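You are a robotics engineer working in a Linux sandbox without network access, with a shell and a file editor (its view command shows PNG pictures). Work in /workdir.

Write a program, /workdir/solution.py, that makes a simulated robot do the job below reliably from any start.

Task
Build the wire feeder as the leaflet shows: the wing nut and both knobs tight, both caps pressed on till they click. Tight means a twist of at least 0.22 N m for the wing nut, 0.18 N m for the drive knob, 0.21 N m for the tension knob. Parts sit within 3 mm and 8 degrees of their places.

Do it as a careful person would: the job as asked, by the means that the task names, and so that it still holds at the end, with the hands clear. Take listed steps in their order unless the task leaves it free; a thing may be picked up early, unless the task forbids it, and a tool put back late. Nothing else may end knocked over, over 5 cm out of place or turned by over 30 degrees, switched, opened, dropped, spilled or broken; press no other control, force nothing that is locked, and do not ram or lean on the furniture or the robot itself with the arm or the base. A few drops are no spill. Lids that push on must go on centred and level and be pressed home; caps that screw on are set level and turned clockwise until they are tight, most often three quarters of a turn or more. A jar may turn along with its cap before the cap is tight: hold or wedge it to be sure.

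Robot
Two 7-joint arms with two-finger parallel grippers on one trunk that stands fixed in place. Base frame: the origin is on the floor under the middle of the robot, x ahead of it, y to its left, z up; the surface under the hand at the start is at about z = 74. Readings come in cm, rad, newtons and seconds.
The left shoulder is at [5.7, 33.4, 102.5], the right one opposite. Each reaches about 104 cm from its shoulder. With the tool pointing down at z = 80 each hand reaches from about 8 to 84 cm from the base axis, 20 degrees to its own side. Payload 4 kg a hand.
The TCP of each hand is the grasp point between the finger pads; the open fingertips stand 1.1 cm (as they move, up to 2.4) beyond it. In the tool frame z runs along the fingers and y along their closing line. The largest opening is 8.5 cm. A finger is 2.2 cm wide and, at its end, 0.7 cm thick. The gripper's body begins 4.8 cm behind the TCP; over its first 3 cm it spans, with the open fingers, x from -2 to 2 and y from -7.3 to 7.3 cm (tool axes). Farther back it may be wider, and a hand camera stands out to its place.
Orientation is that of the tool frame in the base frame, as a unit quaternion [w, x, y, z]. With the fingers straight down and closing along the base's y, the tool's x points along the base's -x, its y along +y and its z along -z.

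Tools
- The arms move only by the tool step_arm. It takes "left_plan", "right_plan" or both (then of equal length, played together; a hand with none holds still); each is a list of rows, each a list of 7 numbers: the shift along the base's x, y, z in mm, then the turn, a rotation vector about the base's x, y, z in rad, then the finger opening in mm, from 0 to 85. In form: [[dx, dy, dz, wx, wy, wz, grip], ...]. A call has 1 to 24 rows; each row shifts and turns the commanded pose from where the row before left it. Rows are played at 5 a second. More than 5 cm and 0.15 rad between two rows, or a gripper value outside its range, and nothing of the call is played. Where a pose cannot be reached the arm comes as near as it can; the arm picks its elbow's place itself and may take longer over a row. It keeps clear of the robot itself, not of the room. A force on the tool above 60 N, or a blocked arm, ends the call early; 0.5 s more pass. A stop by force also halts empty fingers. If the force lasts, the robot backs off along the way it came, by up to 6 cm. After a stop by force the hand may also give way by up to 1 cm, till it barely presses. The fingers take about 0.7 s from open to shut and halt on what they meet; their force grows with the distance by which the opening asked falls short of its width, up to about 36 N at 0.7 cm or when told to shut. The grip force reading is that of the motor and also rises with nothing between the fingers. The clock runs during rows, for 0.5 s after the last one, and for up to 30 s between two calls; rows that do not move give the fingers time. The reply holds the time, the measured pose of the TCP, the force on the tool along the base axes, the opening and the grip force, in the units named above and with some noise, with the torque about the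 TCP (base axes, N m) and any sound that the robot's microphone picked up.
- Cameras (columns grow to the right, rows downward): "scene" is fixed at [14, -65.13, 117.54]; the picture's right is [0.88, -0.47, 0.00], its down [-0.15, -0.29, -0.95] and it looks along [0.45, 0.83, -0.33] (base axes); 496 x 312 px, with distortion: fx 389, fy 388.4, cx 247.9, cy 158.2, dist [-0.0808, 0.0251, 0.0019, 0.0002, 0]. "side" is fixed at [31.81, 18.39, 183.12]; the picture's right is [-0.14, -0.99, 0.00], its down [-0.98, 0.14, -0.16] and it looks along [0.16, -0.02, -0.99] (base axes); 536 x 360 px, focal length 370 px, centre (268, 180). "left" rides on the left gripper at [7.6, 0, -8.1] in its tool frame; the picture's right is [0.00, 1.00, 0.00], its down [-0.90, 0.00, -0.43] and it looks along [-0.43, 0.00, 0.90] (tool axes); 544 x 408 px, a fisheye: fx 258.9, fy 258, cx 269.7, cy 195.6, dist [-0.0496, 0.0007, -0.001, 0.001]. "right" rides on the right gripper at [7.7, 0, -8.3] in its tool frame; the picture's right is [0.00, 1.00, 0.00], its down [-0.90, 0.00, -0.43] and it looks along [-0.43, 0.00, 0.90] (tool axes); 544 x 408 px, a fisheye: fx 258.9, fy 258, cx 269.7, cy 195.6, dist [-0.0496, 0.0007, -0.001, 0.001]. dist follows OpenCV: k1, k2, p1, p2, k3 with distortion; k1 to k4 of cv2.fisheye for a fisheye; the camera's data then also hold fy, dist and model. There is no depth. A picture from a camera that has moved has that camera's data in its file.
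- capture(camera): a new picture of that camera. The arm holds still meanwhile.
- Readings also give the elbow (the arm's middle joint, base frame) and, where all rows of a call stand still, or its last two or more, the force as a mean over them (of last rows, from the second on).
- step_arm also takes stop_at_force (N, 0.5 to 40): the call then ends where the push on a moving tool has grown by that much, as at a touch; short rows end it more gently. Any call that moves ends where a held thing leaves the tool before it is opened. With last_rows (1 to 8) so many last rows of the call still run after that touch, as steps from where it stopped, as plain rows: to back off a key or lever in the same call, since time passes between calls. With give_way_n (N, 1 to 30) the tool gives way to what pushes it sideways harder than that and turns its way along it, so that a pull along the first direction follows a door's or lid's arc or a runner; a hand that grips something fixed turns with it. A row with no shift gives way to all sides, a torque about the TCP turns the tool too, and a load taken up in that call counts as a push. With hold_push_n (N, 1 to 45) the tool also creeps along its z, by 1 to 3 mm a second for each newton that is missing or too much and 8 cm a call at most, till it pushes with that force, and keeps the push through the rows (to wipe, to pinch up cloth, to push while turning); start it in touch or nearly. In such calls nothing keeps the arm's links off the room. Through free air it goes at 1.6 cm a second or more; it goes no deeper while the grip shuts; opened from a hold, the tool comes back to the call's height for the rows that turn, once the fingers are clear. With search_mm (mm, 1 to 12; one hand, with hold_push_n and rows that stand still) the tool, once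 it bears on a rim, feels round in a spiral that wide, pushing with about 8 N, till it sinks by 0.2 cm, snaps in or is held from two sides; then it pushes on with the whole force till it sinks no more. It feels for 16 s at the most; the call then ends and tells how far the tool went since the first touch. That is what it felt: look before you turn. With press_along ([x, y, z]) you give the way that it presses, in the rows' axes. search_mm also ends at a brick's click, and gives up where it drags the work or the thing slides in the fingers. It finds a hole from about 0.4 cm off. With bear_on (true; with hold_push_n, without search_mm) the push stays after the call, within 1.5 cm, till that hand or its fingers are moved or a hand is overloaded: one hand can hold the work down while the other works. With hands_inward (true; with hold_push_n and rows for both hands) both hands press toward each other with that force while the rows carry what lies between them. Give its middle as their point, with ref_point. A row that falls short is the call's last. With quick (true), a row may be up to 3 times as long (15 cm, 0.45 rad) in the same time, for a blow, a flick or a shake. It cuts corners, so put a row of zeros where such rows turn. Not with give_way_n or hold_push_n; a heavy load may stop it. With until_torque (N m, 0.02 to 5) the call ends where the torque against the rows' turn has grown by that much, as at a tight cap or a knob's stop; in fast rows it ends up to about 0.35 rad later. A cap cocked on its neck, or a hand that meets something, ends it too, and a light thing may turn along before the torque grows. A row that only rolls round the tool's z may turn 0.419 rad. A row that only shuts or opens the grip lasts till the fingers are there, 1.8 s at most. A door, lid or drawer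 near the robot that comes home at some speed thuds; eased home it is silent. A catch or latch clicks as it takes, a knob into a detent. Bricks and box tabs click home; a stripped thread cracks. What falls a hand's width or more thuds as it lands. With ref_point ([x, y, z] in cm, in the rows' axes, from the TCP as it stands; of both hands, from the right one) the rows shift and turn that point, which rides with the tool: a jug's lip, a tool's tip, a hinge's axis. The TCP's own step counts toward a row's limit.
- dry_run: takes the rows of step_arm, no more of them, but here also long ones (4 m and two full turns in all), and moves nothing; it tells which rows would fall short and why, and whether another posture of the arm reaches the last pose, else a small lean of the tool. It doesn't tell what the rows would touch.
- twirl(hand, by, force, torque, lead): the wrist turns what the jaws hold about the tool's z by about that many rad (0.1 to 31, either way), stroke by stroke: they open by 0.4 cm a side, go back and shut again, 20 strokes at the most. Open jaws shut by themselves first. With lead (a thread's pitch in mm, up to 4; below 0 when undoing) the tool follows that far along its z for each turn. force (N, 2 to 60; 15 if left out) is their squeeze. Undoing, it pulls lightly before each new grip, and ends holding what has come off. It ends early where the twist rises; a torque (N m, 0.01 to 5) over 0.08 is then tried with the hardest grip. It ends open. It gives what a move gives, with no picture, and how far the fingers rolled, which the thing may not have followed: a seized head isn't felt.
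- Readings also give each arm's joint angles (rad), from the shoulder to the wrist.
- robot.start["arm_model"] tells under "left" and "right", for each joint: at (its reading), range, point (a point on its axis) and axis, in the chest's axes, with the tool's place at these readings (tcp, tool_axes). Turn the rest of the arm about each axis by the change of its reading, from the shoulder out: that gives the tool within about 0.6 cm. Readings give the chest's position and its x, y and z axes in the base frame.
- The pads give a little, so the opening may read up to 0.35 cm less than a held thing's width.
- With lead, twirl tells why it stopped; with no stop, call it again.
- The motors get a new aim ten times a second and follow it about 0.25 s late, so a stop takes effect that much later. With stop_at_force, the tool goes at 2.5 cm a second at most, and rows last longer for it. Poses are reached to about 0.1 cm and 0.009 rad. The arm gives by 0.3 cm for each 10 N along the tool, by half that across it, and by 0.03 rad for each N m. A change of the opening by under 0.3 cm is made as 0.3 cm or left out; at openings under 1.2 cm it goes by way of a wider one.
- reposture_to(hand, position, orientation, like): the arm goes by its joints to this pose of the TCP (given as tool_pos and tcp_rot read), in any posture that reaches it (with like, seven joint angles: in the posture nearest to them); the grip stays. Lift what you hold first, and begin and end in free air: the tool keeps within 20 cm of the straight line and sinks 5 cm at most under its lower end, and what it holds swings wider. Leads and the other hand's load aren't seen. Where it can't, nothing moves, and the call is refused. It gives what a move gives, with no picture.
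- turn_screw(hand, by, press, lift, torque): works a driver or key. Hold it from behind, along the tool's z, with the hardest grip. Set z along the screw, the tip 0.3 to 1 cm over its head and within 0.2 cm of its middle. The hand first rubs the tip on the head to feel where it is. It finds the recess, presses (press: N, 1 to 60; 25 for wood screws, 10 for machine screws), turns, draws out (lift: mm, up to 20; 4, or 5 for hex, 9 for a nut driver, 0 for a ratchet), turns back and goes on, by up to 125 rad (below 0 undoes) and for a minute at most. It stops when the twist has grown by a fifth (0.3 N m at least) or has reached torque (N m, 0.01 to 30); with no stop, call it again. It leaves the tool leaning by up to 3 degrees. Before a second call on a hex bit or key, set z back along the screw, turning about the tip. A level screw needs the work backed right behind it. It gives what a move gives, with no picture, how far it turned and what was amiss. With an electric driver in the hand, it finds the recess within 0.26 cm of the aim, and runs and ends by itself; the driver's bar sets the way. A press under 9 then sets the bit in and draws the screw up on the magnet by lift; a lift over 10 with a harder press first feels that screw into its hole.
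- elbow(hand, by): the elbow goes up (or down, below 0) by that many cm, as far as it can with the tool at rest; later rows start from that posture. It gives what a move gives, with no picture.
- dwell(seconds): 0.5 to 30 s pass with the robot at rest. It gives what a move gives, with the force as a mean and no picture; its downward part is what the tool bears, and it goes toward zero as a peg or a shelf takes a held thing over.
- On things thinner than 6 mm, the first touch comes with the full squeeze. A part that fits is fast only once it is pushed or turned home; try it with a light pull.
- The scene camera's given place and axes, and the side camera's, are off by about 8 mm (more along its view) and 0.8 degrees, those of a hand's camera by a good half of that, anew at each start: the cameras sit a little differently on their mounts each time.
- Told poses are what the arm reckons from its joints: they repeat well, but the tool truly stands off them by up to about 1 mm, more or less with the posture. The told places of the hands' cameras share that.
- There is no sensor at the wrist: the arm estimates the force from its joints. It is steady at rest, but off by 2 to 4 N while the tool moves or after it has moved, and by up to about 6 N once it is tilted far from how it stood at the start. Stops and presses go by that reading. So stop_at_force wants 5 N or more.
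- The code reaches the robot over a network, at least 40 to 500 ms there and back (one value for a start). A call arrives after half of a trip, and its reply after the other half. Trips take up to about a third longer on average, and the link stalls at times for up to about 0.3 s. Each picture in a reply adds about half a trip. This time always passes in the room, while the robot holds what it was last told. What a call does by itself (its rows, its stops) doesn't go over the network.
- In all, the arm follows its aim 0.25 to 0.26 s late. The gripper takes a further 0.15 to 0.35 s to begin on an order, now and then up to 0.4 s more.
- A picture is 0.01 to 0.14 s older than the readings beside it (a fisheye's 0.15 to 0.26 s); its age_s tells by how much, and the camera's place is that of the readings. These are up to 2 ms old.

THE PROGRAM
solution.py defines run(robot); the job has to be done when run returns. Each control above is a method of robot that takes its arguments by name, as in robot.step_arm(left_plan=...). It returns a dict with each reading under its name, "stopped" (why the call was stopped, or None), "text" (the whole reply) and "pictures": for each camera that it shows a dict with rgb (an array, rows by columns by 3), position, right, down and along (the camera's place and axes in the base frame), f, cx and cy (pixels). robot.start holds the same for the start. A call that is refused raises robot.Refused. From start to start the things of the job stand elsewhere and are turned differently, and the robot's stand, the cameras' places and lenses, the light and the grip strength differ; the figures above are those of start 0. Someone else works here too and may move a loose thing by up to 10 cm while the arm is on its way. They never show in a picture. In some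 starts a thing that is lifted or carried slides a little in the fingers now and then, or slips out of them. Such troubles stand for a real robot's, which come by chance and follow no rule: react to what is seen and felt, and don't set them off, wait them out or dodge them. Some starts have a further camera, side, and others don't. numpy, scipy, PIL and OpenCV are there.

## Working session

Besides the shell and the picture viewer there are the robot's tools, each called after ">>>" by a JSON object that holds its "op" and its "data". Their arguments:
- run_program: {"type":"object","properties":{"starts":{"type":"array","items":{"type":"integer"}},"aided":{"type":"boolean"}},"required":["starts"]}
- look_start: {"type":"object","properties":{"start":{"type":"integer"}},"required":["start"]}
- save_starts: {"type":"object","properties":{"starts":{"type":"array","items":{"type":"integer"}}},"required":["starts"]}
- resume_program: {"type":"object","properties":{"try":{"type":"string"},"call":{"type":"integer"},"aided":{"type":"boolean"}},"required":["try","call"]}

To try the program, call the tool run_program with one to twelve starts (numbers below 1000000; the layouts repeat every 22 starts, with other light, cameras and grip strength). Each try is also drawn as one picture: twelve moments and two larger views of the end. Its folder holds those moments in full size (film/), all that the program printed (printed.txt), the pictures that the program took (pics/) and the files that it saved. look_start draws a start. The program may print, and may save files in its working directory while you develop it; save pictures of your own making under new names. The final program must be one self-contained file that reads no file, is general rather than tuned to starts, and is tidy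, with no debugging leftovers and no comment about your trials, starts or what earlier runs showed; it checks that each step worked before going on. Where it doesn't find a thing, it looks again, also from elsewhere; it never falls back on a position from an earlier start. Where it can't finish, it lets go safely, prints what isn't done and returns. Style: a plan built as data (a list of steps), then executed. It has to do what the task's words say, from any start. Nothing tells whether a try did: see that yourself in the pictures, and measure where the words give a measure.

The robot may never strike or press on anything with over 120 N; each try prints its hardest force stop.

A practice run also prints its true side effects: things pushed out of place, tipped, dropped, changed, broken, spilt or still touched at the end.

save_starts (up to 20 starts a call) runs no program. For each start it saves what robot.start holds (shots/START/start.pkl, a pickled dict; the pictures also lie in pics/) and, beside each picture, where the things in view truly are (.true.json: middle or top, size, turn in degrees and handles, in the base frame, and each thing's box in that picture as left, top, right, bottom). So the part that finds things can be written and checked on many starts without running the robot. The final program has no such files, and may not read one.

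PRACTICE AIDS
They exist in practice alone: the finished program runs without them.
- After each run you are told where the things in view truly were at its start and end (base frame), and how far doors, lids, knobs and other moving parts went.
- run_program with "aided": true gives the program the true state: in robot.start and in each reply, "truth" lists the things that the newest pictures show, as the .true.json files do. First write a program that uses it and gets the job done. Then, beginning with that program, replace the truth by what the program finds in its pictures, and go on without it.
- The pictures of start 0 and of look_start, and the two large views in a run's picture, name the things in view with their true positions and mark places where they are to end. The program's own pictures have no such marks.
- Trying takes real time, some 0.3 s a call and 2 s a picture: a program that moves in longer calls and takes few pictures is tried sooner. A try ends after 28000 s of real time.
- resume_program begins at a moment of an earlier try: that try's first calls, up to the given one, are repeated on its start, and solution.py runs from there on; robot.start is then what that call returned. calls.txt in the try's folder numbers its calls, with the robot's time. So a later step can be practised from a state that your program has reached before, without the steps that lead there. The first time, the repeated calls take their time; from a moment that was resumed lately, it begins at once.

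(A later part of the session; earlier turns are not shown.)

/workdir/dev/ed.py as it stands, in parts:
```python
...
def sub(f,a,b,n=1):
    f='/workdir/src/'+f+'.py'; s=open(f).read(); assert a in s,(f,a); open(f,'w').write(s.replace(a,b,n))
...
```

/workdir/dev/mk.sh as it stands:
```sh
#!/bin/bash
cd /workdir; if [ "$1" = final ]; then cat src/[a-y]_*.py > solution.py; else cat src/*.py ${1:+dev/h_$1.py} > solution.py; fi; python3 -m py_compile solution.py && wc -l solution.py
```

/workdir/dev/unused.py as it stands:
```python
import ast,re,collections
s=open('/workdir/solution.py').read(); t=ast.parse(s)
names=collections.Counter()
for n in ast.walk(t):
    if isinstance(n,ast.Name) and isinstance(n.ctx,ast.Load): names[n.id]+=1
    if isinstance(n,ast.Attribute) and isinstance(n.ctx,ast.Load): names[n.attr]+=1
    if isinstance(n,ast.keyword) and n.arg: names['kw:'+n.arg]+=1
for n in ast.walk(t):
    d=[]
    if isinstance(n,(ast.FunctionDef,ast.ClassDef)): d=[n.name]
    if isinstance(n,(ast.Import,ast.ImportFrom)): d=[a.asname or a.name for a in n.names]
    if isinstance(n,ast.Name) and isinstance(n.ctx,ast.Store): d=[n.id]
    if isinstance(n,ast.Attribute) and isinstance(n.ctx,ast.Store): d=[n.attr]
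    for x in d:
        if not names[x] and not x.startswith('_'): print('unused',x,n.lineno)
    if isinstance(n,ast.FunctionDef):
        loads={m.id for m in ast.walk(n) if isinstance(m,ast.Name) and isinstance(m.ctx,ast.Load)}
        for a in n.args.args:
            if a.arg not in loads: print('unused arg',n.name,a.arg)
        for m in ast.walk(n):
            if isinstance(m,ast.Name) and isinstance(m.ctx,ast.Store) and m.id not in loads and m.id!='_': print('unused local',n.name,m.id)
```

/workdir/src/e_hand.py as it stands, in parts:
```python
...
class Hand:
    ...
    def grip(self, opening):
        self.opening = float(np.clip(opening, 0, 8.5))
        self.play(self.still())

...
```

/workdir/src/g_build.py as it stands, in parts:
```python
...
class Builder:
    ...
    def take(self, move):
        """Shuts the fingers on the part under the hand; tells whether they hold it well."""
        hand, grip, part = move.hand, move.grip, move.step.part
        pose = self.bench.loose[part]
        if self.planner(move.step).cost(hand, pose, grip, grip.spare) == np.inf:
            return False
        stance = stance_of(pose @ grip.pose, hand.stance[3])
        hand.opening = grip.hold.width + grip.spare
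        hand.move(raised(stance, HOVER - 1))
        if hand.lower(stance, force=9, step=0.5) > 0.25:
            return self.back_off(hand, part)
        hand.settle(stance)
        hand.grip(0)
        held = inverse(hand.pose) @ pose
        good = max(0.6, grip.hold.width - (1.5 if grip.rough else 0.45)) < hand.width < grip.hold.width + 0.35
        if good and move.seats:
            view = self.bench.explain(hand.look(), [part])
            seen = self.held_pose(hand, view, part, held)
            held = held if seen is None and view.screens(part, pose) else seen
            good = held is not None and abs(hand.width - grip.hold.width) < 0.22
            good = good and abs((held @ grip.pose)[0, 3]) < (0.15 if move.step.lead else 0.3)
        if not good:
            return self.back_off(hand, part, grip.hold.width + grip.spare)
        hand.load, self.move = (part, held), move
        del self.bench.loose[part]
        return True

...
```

```bash
cd /workdir; cat src/d_bench.py src/z_debug.py
```

```text
# ---------------------------------------------------------------- the bench

CELL = 0.3            # of the map of the table
SURE = 0.3            # the least score at which a part counts as seen


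def settled(part, pose):
    """The pose at which the part comes to rest on the table, as it tips about its lowest corner."""
    attitude = part.attitude_near(pose)
    level = turn(z=heading(pose @ inverse(attitude))) @ attitude
    corner = part.shape.corners[carried(pose, part.shape.corners)[:, 2].argmin()]
    return shift(*(carried(pose, corner) - carried(level, corner))[:2], TABLE) @ level


def seated(step, view, feeder, others=()):
    """The best score and pose for the step's part on its pin."""
    poses = [feeder @ step.pose @ shift(z=z) @ turn(z=yaw) for z in np.arange(-0.1, step.loose + 0.35, 0.15)
             for yaw in (range(0, 180, 6) if step.part is WING_NUT else (0,))]
    return best_of((view.likeness(step.part, pose, others), pose) for pose in poses)


class Bench:
    """What is known of the table: the feeder, the loose and the fitted parts, and where it is bare."""

    def __init__(self):
        x, y = np.meshgrid(np.arange(12, 110, CELL), np.arange(-70, 70, CELL), indexing='ij')
        self.cells = np.dstack([x, y, np.full_like(x, TABLE)])
        self.bare, self.once_bare = np.zeros((2, *x.shape), bool)
        self.gap = np.zeros(x.shape, np.float32)     # distance to what is neither bare nor known; below 0 within it
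        self.front = 0.0                             # x of the table's near edge
        self.feeder = None
        self.loose, self.fitted = {}, {}
        self.met = set()                             # the parts that have been on the map
        self.doubts = Counter()                      # 1 for a part that may have tumbled, 2 if it may be anywhere
        self.misses = []                             # parts, and poses at which they could not be had

    def attitudes(self, part):
        """The ways in which the part may lie, each with a weight. The wing nut is the one that comes lying down."""
        level = part.attitudes if self.doubts[part] or part is WING_NUT else part.attitudes[:1]
        leaning = part.leanings if self.doubts[part] > 1 else []
        return [(1.0, attitude) for attitude in level] + [(0.8, attitude) for attitude in leaning]

    def trust(self, part, pose):
        """Less than 1 if the part could not be had at this place before, and still less if it was to lie like this."""
        near = [other for missed, other in self.misses if missed is part and length((other - pose)[:2, 3]) < 2.5]
        return np.prod([0.65 if other[2, :3] @ pose[2, :3] > 0.9 else 0.85 for other in near])

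    def cell_of(self, points):
        """Column and row in the map."""
        cell = (points[..., 1::-1] - self.cells[0, 0, 1::-1]) / CELL
        return cell.round().astype(np.int32).clip(0, np.array(self.bare.shape[::-1], np.int32) - 1)

    def taken(self, part, point):
        """Whether something else stood at this point while the part was elsewhere."""
        column, row = self.cell_of(point)
        return part in self.met and self.doubts[part] < 5 and not self.once_bare[row, column]

    def assembly(self, without=()):
        """Shapes and poses of the pins and of the fitted parts but those named."""
        fitted = [(part.shape, self.feeder @ seat) for part, seat in self.fitted.items() if part not in without]
        return [(PINS, self.feeder), *fitted]

    def bodies(self, without=()):
        """Shapes and poses of the housing, the pins and all parts but those named."""
        loose = [(part.shape, pose) for part, pose in self.loose.items() if part not in without]
        return [] if self.feeder is None else [(HOUSING, self.feeder), *self.assembly(without), *loose]

    def explain(self, view, without=()):
        return view.among(self.feeder, self.bodies(without)[1:])

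    def feeder_in(self, view, others=()):
        """The feeder's pose as this view shows it; it creeps a little as it is worked on."""
        others = [*self.assembly(), *others]
        pose = view.fit(TOP_PLATE, self.feeder, SLIDE + SPIN, others, reaches=(6, 3, 2, 1.5), stiffness=100)
        if view.clarity(TOP_PLATE, pose, others) < 0.45:
            raise Trouble('the feeder is not where it was')
        change = np.r_[(pose - self.feeder)[:3, 3], 0, 0, wrapped(heading(pose) - heading(self.feeder))]
        self.feeder = nudged(self.feeder, change / 2, self.feeder[:3, 3])
        return pose

    def find_feeder(self, views):
        """The rough pose of the top plate, which may be off by half a turn; None if it does not show."""
        votes = np.zeros(self.bare.shape)
        for view in views:
            pixel = view.project(self.cells + (0, 0, PLATE))
            tones = view.sample(view.tones, pixel)
            pale = (length(tones[..., :2]) < 0.17) & (tones[..., 2] > -0.25)
            votes += view.in_frame(pixel, FINGER_ROW) * np.where(pale, 1, -1)
        plate = cv2.morphologyEx((votes > 0).astype(np.uint8), cv2.MORPH_OPEN, np.ones((7, 7)))
        found = []
        for contour in cv2.findContours(plate, cv2.RETR_EXTERNAL, cv2.CHAIN_APPROX_SIMPLE)[0]:
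            corners = cv2.boxPoints(cv2.minAreaRect(contour))[:, ::-1] * CELL + self.cells[0, 0, :2]
            short, long = sorted(np.diff(corners[:3], axis=0), key=length)
            pose = shift(*corners.mean(0), TABLE + PLATE) @ turn(z=np.degrees(np.arctan2(long[1], long[0])))
            found.append((4 - length([length(long), length(short)] - TOP_PLATE.size[:2]), pose))
        margin, pose = best_of(found)
        return pose if margin > 0 else None

    def follow_feeder(self, views):
        """Finds the feeder again, wherever it has been pushed."""
        rough, found = self.find_feeder(views), []
        if rough is not None and abs(wrapped(heading(rough) - heading(self.feeder))) > 90:
            rough = rough @ turn(z=180)
        for pose in [self.feeder] if rough is None else [self.feeder, shift(z=(self.feeder - rough)[2, 3]) @ rough]:
            for view in 2 * views:
                pose = view.fit(TOP_PLATE, pose, SLIDE + SPIN, self.assembly(), reaches=(6, 3, 2), stiffness=3000)
            found.append((sum(view.clarity(TOP_PLATE, pose) for view in views), pose))
        self.feeder = best_of(found)[1]

    def check_pin(self, step, views, least):
        """Notes the step's part as fitted if the nearest views show it on its pin with this score."""
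        seat = self.feeder @ step.pose
        views = [view for view in views if view.in_frame(view.project(seat[:3, 3]), FINGER_ROW)]
        nearest = sorted(views, key=lambda view: length(view.eye - seat[:3, 3]))[:5]
        score = np.median([seated(step, view, self.feeder)[0] for view in nearest] or 0)
        if score * self.trust(step.part, seat) > least:
            self.loose.pop(step.part, None)
            self.fitted.setdefault(step.part, step.pose)

    def map(self, views, centre=None, radius=16):
        """Notes where these views show bare table and where something unknown."""
        area = np.ones_like(self.bare) if centre is None else length(self.cells[..., :2] - centre[:2]) < radius
        cells = self.cells[area]
        seen, bare = np.zeros((2, len(cells)), bool)
        for view in views:
            known = view.covered_by(self.bodies())
            pixel = view.project(cells)
            valid = view.in_frame(pixel, FINGER_ROW)
            column, row = pixel[valid].round().astype(int).T
            seen[valid] |= ~known[row, column]
            bare[valid] |= view.things[row, column] == 0
        self.bare[area] = bare | (self.bare[area] & ~seen)
        covered = np.zeros(self.bare.shape, np.uint8)
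        for shape, pose in self.bodies():
            for solid in shape.solids:
                cv2.fillConvexPoly(covered, cv2.convexHull(self.cell_of(carried(pose, solid))), 1)
        self.bare |= cv2.dilate(covered, np.ones((5, 5))) > 0
        first = cv2.morphologyEx(self.bare.astype(np.uint8), cv2.MORPH_OPEN, np.ones((9, 9))).argmax(0)
        self.front = self.cells[int(np.median(first)), 0, 0]
        floor = np.arange(len(self.bare))[:, None] < np.minimum(first, np.median(first) + 10)
        other = cv2.morphologyEx((~self.bare & ~floor).astype(np.uint8), cv2.MORPH_OPEN, np.ones((3, 3)))
        self.gap = CELL * (depth_in(1 - other) - depth_in(other))
        self.once_bare |= (self.gap > 1.2) & ~floor
        self.met |= set(self.loose)

    def sight(self, views):
        """Finds the loose parts anew in these views: first those that stand free and upright, then the rest."""
        self.loose = {}
        for doubt, kinds in ((0, [View.blobs]), (np.inf, [View.blobs, View.bulges])):
            parts = [part for part in PARTS if self.doubts[part] <= doubt and part not in self.fitted | self.loose]
            if parts:
                sightings = [found for view in map(self.explain, views) for kind in kinds for found in kind(view)]
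                self.loose |= self.tell_apart(parts, sightings, views)

    def tell_apart(self, parts, sightings, views):
        """Gives the poses of those of the parts that are among the sightings."""
        patches = []
        for sighting in sorted(sightings, key=lambda sighting: -sighting[0].scale(sighting[1])):
            near = [patch for patch in patches if length(patch[0][1] - sighting[1]) < 1.2 + 0.3 * np.sqrt(patch[0][2])]
            if near:
                near[0].append(sighting)
            else:
                patches.append([sighting])
        results = [[self.recognise(part, patch, views) for patch in patches] for part in parts]
        scores = np.array([[score for score, _ in row] for row in results])
        return {parts[i]: results[i][j][1] for i, j in zip(*linear_sum_assignment(-scores)) if scores[i, j]}

    def recognise(self, part, patch, views):
        """The best score and pose for the part as the thing that these sightings show."""
        doubt, spot = self.doubts[part], patch[0][1]
        areas = np.array([0.08 if doubt > 1 else 0.2, 2]) * part.shape.size[:2].prod()
        alike = {view: spot for view, spot, area, tint in patch[::-1]
                 if areas[0] < area < areas[1] and tint_match(part, tint, doubt > 0) > 0.15}
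        if not alike or ground_under(spot) > TABLE and not doubt or self.taken(part, spot):
            return 0.0, None
        first, *others = [*reversed(alike), *sorted(views, key=lambda view: length(view.eye - spot))]
        others = [view for view in dict.fromkeys(others) if view is not first and (view in alike or view.shows(spot))]
        results = [(weight, *self.agreed(part, attitude, first, alike[first], others[:3]))
                   for weight, attitude in self.attitudes(part)]
        return best_of((weight * score * self.trust(part, pose), pose) for weight, score, pose in results
                       if weight * score > 0.8 * SURE and not self.taken(part, part.middle(pose)))

    @staticmethod
    def agreed(part, attitude, view, spot, others):
        """Score and pose of the part in this attitude from one view, checked in the others."""
        score, pose = view.match(part, spot, attitude, 0.8 + 0.15 * part.shape.size[0])
        if score < 0.5 * SURE or not others:
            return 0.8 * score, pose
        scores = []
        for other in others:
            again = other.fit(part.shape, pose, SLIDE, other.screens(part, pose), reaches=(4, 2, 1.5))
            scores.append(other.score(part, again) / (1 + (length(again[:3, 3] - pose[:3, 3]) / 0.5) ** 2))
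        return (score + np.mean(scores)) / 2, pose

    def columns(self, without):
        """Each known solid as an upright column: its middle, radius, side planes and top."""
        for shape, pose in self.bodies(without):
            for solid in shape.solids:
                points = carried(pose, solid)
                outline, top = points[:, :2], points[:, 2].max()
                yield outline.mean(0), length(outline - outline.mean(0)).max(), ConvexHull(outline).equations, top


class Room:
    """A snapshot of the bench that tells how near points come to the things on it."""

    def __init__(self, bench, without=()):
        self.bench, self.columns = bench, list(bench.columns(without))

    def neighbours(self, points, within):
        """For each thing: the points' level distances from it and their heights over it."""
        cell = self.bench.cell_of(points)
        gap = self.bench.gap[cell[:, 1], cell[:, 0]]
        yield gap, points[:, 2] - TABLE - np.clip(3.5 - 2.2 * gap, 3.5, 15)      # the wider, the taller it may be
        low, high = points[:, :2].min(0) - within, points[:, :2].max(0) + within
        for middle, radius, sides, top in self.columns:
            if (middle + radius > low).all() and (middle - radius < high).all():
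                near = points[length(points[:, :2] - middle) < radius + within]
                yield (near[:, :2] @ sides[:, :2].T + sides[:, 2]).max(1), near[:, 2] - top

    def clearance(self, points, enough):
        """The least level distance to anything that is as high as the points."""
        if points[:, 2].min() < TABLE:
            return -1.0
        return min(distance[height < 0.1].min(initial=enough) for distance, height in self.neighbours(points, enough))

    def lift(self, points, margin):
        """How far the points have to rise to pass over everything with this margin."""
        heights = [height[distance < margin] for distance, height in self.neighbours(points, margin)]
        return margin - np.concatenate([*heights, points[:, 2] - TABLE]).min()



# ---------------------------------------------------------------- development log
import time as _time, traceback as _tb
np.set_printoptions(precision=2, suppress=True, linewidth=200)
_log = open('log.txt', 'w', buffering=1)
_all = open('all.txt', 'w', buffering=1)
_truth, _state = {}, {'clock': 0, 'n': 0}
def L(*a): print('%6.1f #%d' % (_state['clock'], _state['n']), *a, file=_log)
def _tn(p): return 'small wire spool' if p.name == 'spool' else p.name
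def _tr(p):
    t = _truth.get(_tn(p)); return '' if t is None else 'TRUE %s yaw %s tilt %s' % (t['centre'], t['yaw'], t['tilt'])
class _Robot:
    def __init__(s, r): s.r = r; s.start = r.start; s.Refused = r.Refused
    def __getattr__(s, name):
        def call(**kw):
            _state['n'] += 1
            r = getattr(s.r, name)(**kw)
            _state['clock'] = r.get('clock', _state['clock'])
            for t in r.get('truth') or (): _truth[t['name']] = t
            if name == 'capture': _state['pic'], _state['truth'] = r['pictures'][kw['camera']], r.get('truth')
            if name == 'dry_run':
                if 'fall short' in r['text']: L('    dry:', r['text'][:200].replace('\n', ' | '))
            elif name != 'capture':
                extra = [l[:150] for l in r['text'].split('\n') if not l.startswith(('clock', 'left_', 'right_', 'chest', 'stops so far')) and 'changed by as much' not in l and 'joints allow' not in l]
                side = kw.get('hand') or ('left' if 'left_plan' in kw else 'right')
                opts = {k: v for k, v in kw.items() if 'plan' not in k}
                print('%6.1f #%d' % (_state['clock'], _state['n']), name, opts, [np.sum(v, 0)[:6] if 'plan' in k else '' for k, v in kw.items()][0], len(kw.get(side + '_plan', ())), r[side + '_tool_pos'], 'F', r[side + '_ft_force'], 'T', r[side + '_wrist_torque'], 'w', r[side + '_width'], r[side + '_grip_force'], *extra, file=_all)
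                if extra or opts: L('    ', name, opts, r[side + '_tool_pos'], 'F', r[side + '_ft_force'], 'Tz', r[side + '_wrist_torque'][2], 'w', r[side + '_width'], 'STOP' if r['stopped'] else '', *extra)
            return r
        return call
def _wrap(cls, name, after):
    f = getattr(cls, name)
    def g(*a, **k):
        t = _time.process_time()
        try: r = f(*a, **k)
        except Exception as e: L(name, 'RAISED', repr(e)); raise
        after(r, _time.process_time() - t, *a, **k); return r
    setattr(cls, name, g)
_sc = {}
_wrap(View, 'likeness', lambda r, t, *a, **k: _sc.update(like=round(r, 2)))
_wrap(View, 'fit', lambda r, t, v, shape, pose, *a, **k: _sc.update({'plate' if shape is TOP_PLATE else 'fit': np.r_[(r - pose)[:3, 3], wrapped(heading(r) - heading(pose))]}))
_wrap(Builder, 'survey', lambda r, t, b, w, **k: L('survey %.1fs' % t, b.bench.feeder[:3, 3], heading(b.bench.feeder), 'missing', [p.name for p in PARTS if p not in b.bench.loose and p not in b.bench.fitted]))
_wrap(Builder, 'choose', lambda r, t, b, s: L(s.part.name.upper(), 'plan %.1fs' % t, r.hand.side, 'final' if r.seats else 'stage', 'ROUGH ' + r.step.part.name if r.grip.rough else '', 'cost %.1f' % r.cost, r.hand.stance_for(b.bench.loose[r.step.part] @ r.grip.pose), r.hand.stance_for(r.target @ r.grip.pose), r.then and r.hand.stance_for(r.then.target @ r.then.grip.pose) if r.then else ''))
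_wrap(Builder, 'locate', lambda r, t, b, h, p: L('  locate %.0fs' % t, r, _sc['best'], p.middle(b.bench.loose[p]), '%.0f' % tilt_of(b.bench.loose[p]), '%.0f' % heading(b.bench.loose[p]), _tr(p)))
_wrap(Builder, 'take', lambda r, t, b, m: L('  take', r, 'w', m.hand.width))
_wrap(Builder, 'held_pose', lambda r, t, h, v, p, e: L('  held', _sc['like'], None if r is None else ((r - e)[:3, 3], p.middle(h.pose @ r), round(heading(h.pose @ r), 1)), _tr(p)))
Builder.held_pose = staticmethod(Builder.held_pose)
_wrap(Builder, 'aim', lambda r, t, b, s, m: L('  aim plate', _sc['plate'], r, 'at', m.hand.stance - r, 'part', s.part.middle(m.hand.pose @ m.hand.load[1])))
_wrap(Builder, 'insert', lambda r, t, s, h, st: L('  inserted', h.stance - st))
Builder.insert = staticmethod(Builder.insert)
_wrap(Builder, 'on_pin', lambda r, t, b, h, s: L('  on_pin', _sc['best'], r is not None and (s.part.middle(r), round(heading(r))), _sc['plate'], _tr(s.part)))
_bo = best_of
def best_of(x):
    r = _bo(x); _sc['best'] = round(r[0], 2); return r
_wrap(Planner, 'turnings', lambda r, t, p: L('  turnings', [(h.side, g.pitch, g.yaw, y) for h, g, y in r[:2]]))
_wrap(Builder, 'tighten', lambda r, t, b, s: L('  tightened %.2f' % b.turns, _tr(s.part)))
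_wrap(Builder, 'press', lambda r, t, b, s: L('  pressed', r.side, r.stance))
_wrap(Builder, 'survey', lambda r, t, b, w, **k: [L('   found', p.name, b.bench.doubts[p], p in b.bench.fitted, p in b.bench.loose and (p.middle(b.bench.loose[p]), round(tilt_of(b.bench.loose[p]))), _tr(p)) for p in [w.part] if p is not DISC])
_move = Hand.move
def _m(h, *s, **k):
    try: _move(h, *s, **k)
    except Trouble: L('  MOVE FAILED', s[-1], 'at', h.stance); raise
Hand.move = _m
import pickle as _pk, sys as _sys
_benches = []
def _snap(b, step, why): _benches.append(dict(why=why, n=_state['n'], part=step.part.name, bare=b.bare.copy(), gap=b.gap.astype(np.float16), front=b.front, feeder=b.feeder, loose={p.name: x for p, x in b.loose.items()}, fitted={p.name: x for p, x in b.fitted.items()}))
_choose = Builder.choose
def _ch(b, step, *a, **k):
    try: return _choose(b, step, *a, **k)
    except Trouble: _snap(b.bench, step, 'choose'); raise
Builder.choose = _ch
_views = []
_look = Hand.look
def _lk(h):
    v = _look(h); f = _sys._getframe(1); loc = f.f_locals; b = loc['self'].bench
    part = loc.get('part') or getattr(loc.get('step'), 'part', None)
    _views.append(dict(tag=f.f_code.co_name, n=_state['n'], side=h.side, png=cv2.imencode('.png', v.rgb)[1], cam={k: x for k, x in _state['pic'].items() if k != 'rgb'}, tool=h.pose, width=h.width, mount=h.mount, part=part and part.name,
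                       held=h.load and h.load[1], known=b.loose.get(part), feeder=b.feeder, fitted={p.name: x for p, x in b.fitted.items()}, truth=_state['truth'], pose=loc.get('pose')))
    return v
Hand.look = _lk
_sight = Bench.sight
def _si(b, views):
    t = _time.process_time(); _sight(b, views)
    bad = [(p.name, p.middle(P), round(tilt_of(P)), _tr(p)) for p, P in b.loose.items() if _tn(p) in _truth and length(p.middle(P) - _truth[_tn(p)]['centre']) > 0.8]
    L('   sight %d views %.0fs' % (len(views), _time.process_time() - t), 'missing', [p.name for p in PARTS if p not in b.loose and p not in b.fitted], 'WRONG' if bad else '', *bad)
Bench.sight = _si
_creep = Hand.creep
def _cr(h, f, a, *r, **k):
    y = h.stance[3]; _state['tz'] = []; s = _creep(h, f, a, *r, **k)
    L('   creep %.0f to %.0f' % (y, h.stance[3]), s, h.width, ' '.join('%d' % round(100 * x) for x in _state['tz'][-24:]))
    _state['crept'] = h.twist
    return s
Hand.creep = _cr
_wrap(Hand, 'roll', lambda r, t, h, *a, **k: _state.setdefault('tz', []).append(h.twist))
_grip = Hand.grip
def _gr(h, o):
    _grip(h, o)
    if 'crept' in _state:
        loc = _sys._getframe(1).f_locals; tw = h.twist
        t = _truth and [t for t in h.robot.capture(camera=h.side)['truth'] if t['name'] == loc['part'].name]
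        L('     twist %.2f' % (_state.pop('crept') - tw), 'turns %.2f' % loc['self'].turns, t and (t[0]['centre'], t[0]['yaw']))
Hand.grip = _gr
_print = print
def print(*a, **k):
    if not k and "on purpose" in str(a[0]): return
    _print(*a, **k)
    if not k: L('!!', *a)
_run = run
def run(robot):
    try: _run(_Robot(robot))
    except Exception: L(_tb.format_exc()); raise
    finally: _pk.dump(_views, open('views.pkl', 'wb')); _pk.dump(_benches, open('benches.pkl', 'wb'))
    L('END cpu %.0f' % _time.process_time())
```

```bash
cd /workdir; cat > /tmp/e.py <<'EOF'
exec(open('dev/ed.py').read())
sub('src/g_build.py', """        good = max(0.6, grip.hold.width - (1.5 if grip.rough else 0.45)) < hand.width < grip.hold.width + 0.35
""", """        slack = 1.5 if grip.rough else max(0.45, 0.14 * grip.hold.width)
        good = max(0.6, grip.hold.width - slack) < hand.width < grip.hold.width + 0.35
""")
EOF
cat dev/ed.py; python3 /tmp/e.py; grep -n "slack" src/g_build.py; dev/mk.sh final; awk 'length>120' src/[a-g]*.py; python3 dev/unused.py; dev/mk.sh; cat dev/tr.sh
```

```text
import re
def sub(f,a,b,n=1):
    f='/workdir/src/'+f+'.py'; s=open(f).read(); assert a in s,(f,a); open(f,'w').write(s.replace(a,b,n))
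def span(f,a,b,new):
    f='/workdir/src/'+f+'.py'; s=open(f).read(); i=s.index(a); j=s.index(b,i+1) if b else len(s); open(f,'w').write(s[:i]+new+s[j:])
246:        def goes_down(over, slack=0.0):
248:            return any(hand.lower(goal, force=7, step=0.3) < 0.25 + min(0.5, depth / 2) + slack for _ in range(2))
1840 solution.py
1954 solution.py
#!/bin/bash
# tr.sh RUN: troubles of each start
for d in /workdir/runs/$1_start*; do echo "== ${d##*/}"; grep -E "${2:-DROPPED|!!|WRONG|   found|ROUGH|take False|END|Traceback|Error}" $d/log.txt | sed -e 's/np.float64//g; s/array//g; s/  */ /g; s/[()]//g; s/^ *[0-9.]* //; s/ \]/]/g; s/\[ /[/g' | cut -c1-${3:-170}; doneTraceback (most recent call last):
  File "/tmp/e.py", line 2, in <module>
    sub('src/g_build.py', """        good = max(0.6, grip.hold.width - (1.5 if grip.rough else 0.45)) < hand.width < grip.hold.width + 0.35
    ~~~^^^^^^^^^^^^^^^^^^^^^^^^^^^^^^^^^^^^^^^^^^^^^^^^^^^^^^^^^^^^^^^^^^^^^^^^^^^^^^^^^^^^^^^^^^^^^^^^^^^^^^^^^^^^^^^^^^^^^^^^^^^^^^^^^^^^
    """, """        slack = 1.5 if grip.rough else max(0.45, 0.14 * grip.hold.width)
    ^^^^^^^^^^^^^^^^^^^^^^^^^^^^^^^^^^^^^^^^^^^^^^^^^^^^^^^^^^^^^^^^^^^^^^^^^^^^^^^^
            good = max(0.6, grip.hold.width - slack) < hand.width < grip.hold.width + 0.35
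            ^^^^^^^^^^^^^^^^^^^^^^^^^^^^^^^^^^^^^^^^^^^^^^^^^^^^^^^^^^^^^^^^^^^^^^^^^^^^^^
    """)
    ^^^^
  File "<string>", line 3, in sub
FileNotFoundError: [Errno 2] No such file or directory: '/workdir/src/src/g_build.py.py'
```

```bash
cd /workdir; sed -i "s#'src/g_build.py'#'g_build'#" /tmp/e.py; python3 /tmp/e.py; grep -n "slack" src/g_build.py; dev/mk.sh final; awk 'length>120' src/[a-g]*.py; python3 dev/unused.py; dev/mk.sh
```

```text
149:        slack = 1.5 if grip.rough else max(0.45, 0.14 * grip.hold.width)
150:        good = max(0.6, grip.hold.width - slack) < hand.width < grip.hold.width + 0.35
247:        def goes_down(over, slack=0.0):
249:            return any(hand.lower(goal, force=7, step=0.3) < 0.25 + min(0.5, depth / 2) + slack for _ in range(2))
1841 solution.py
1955 solution.py
```

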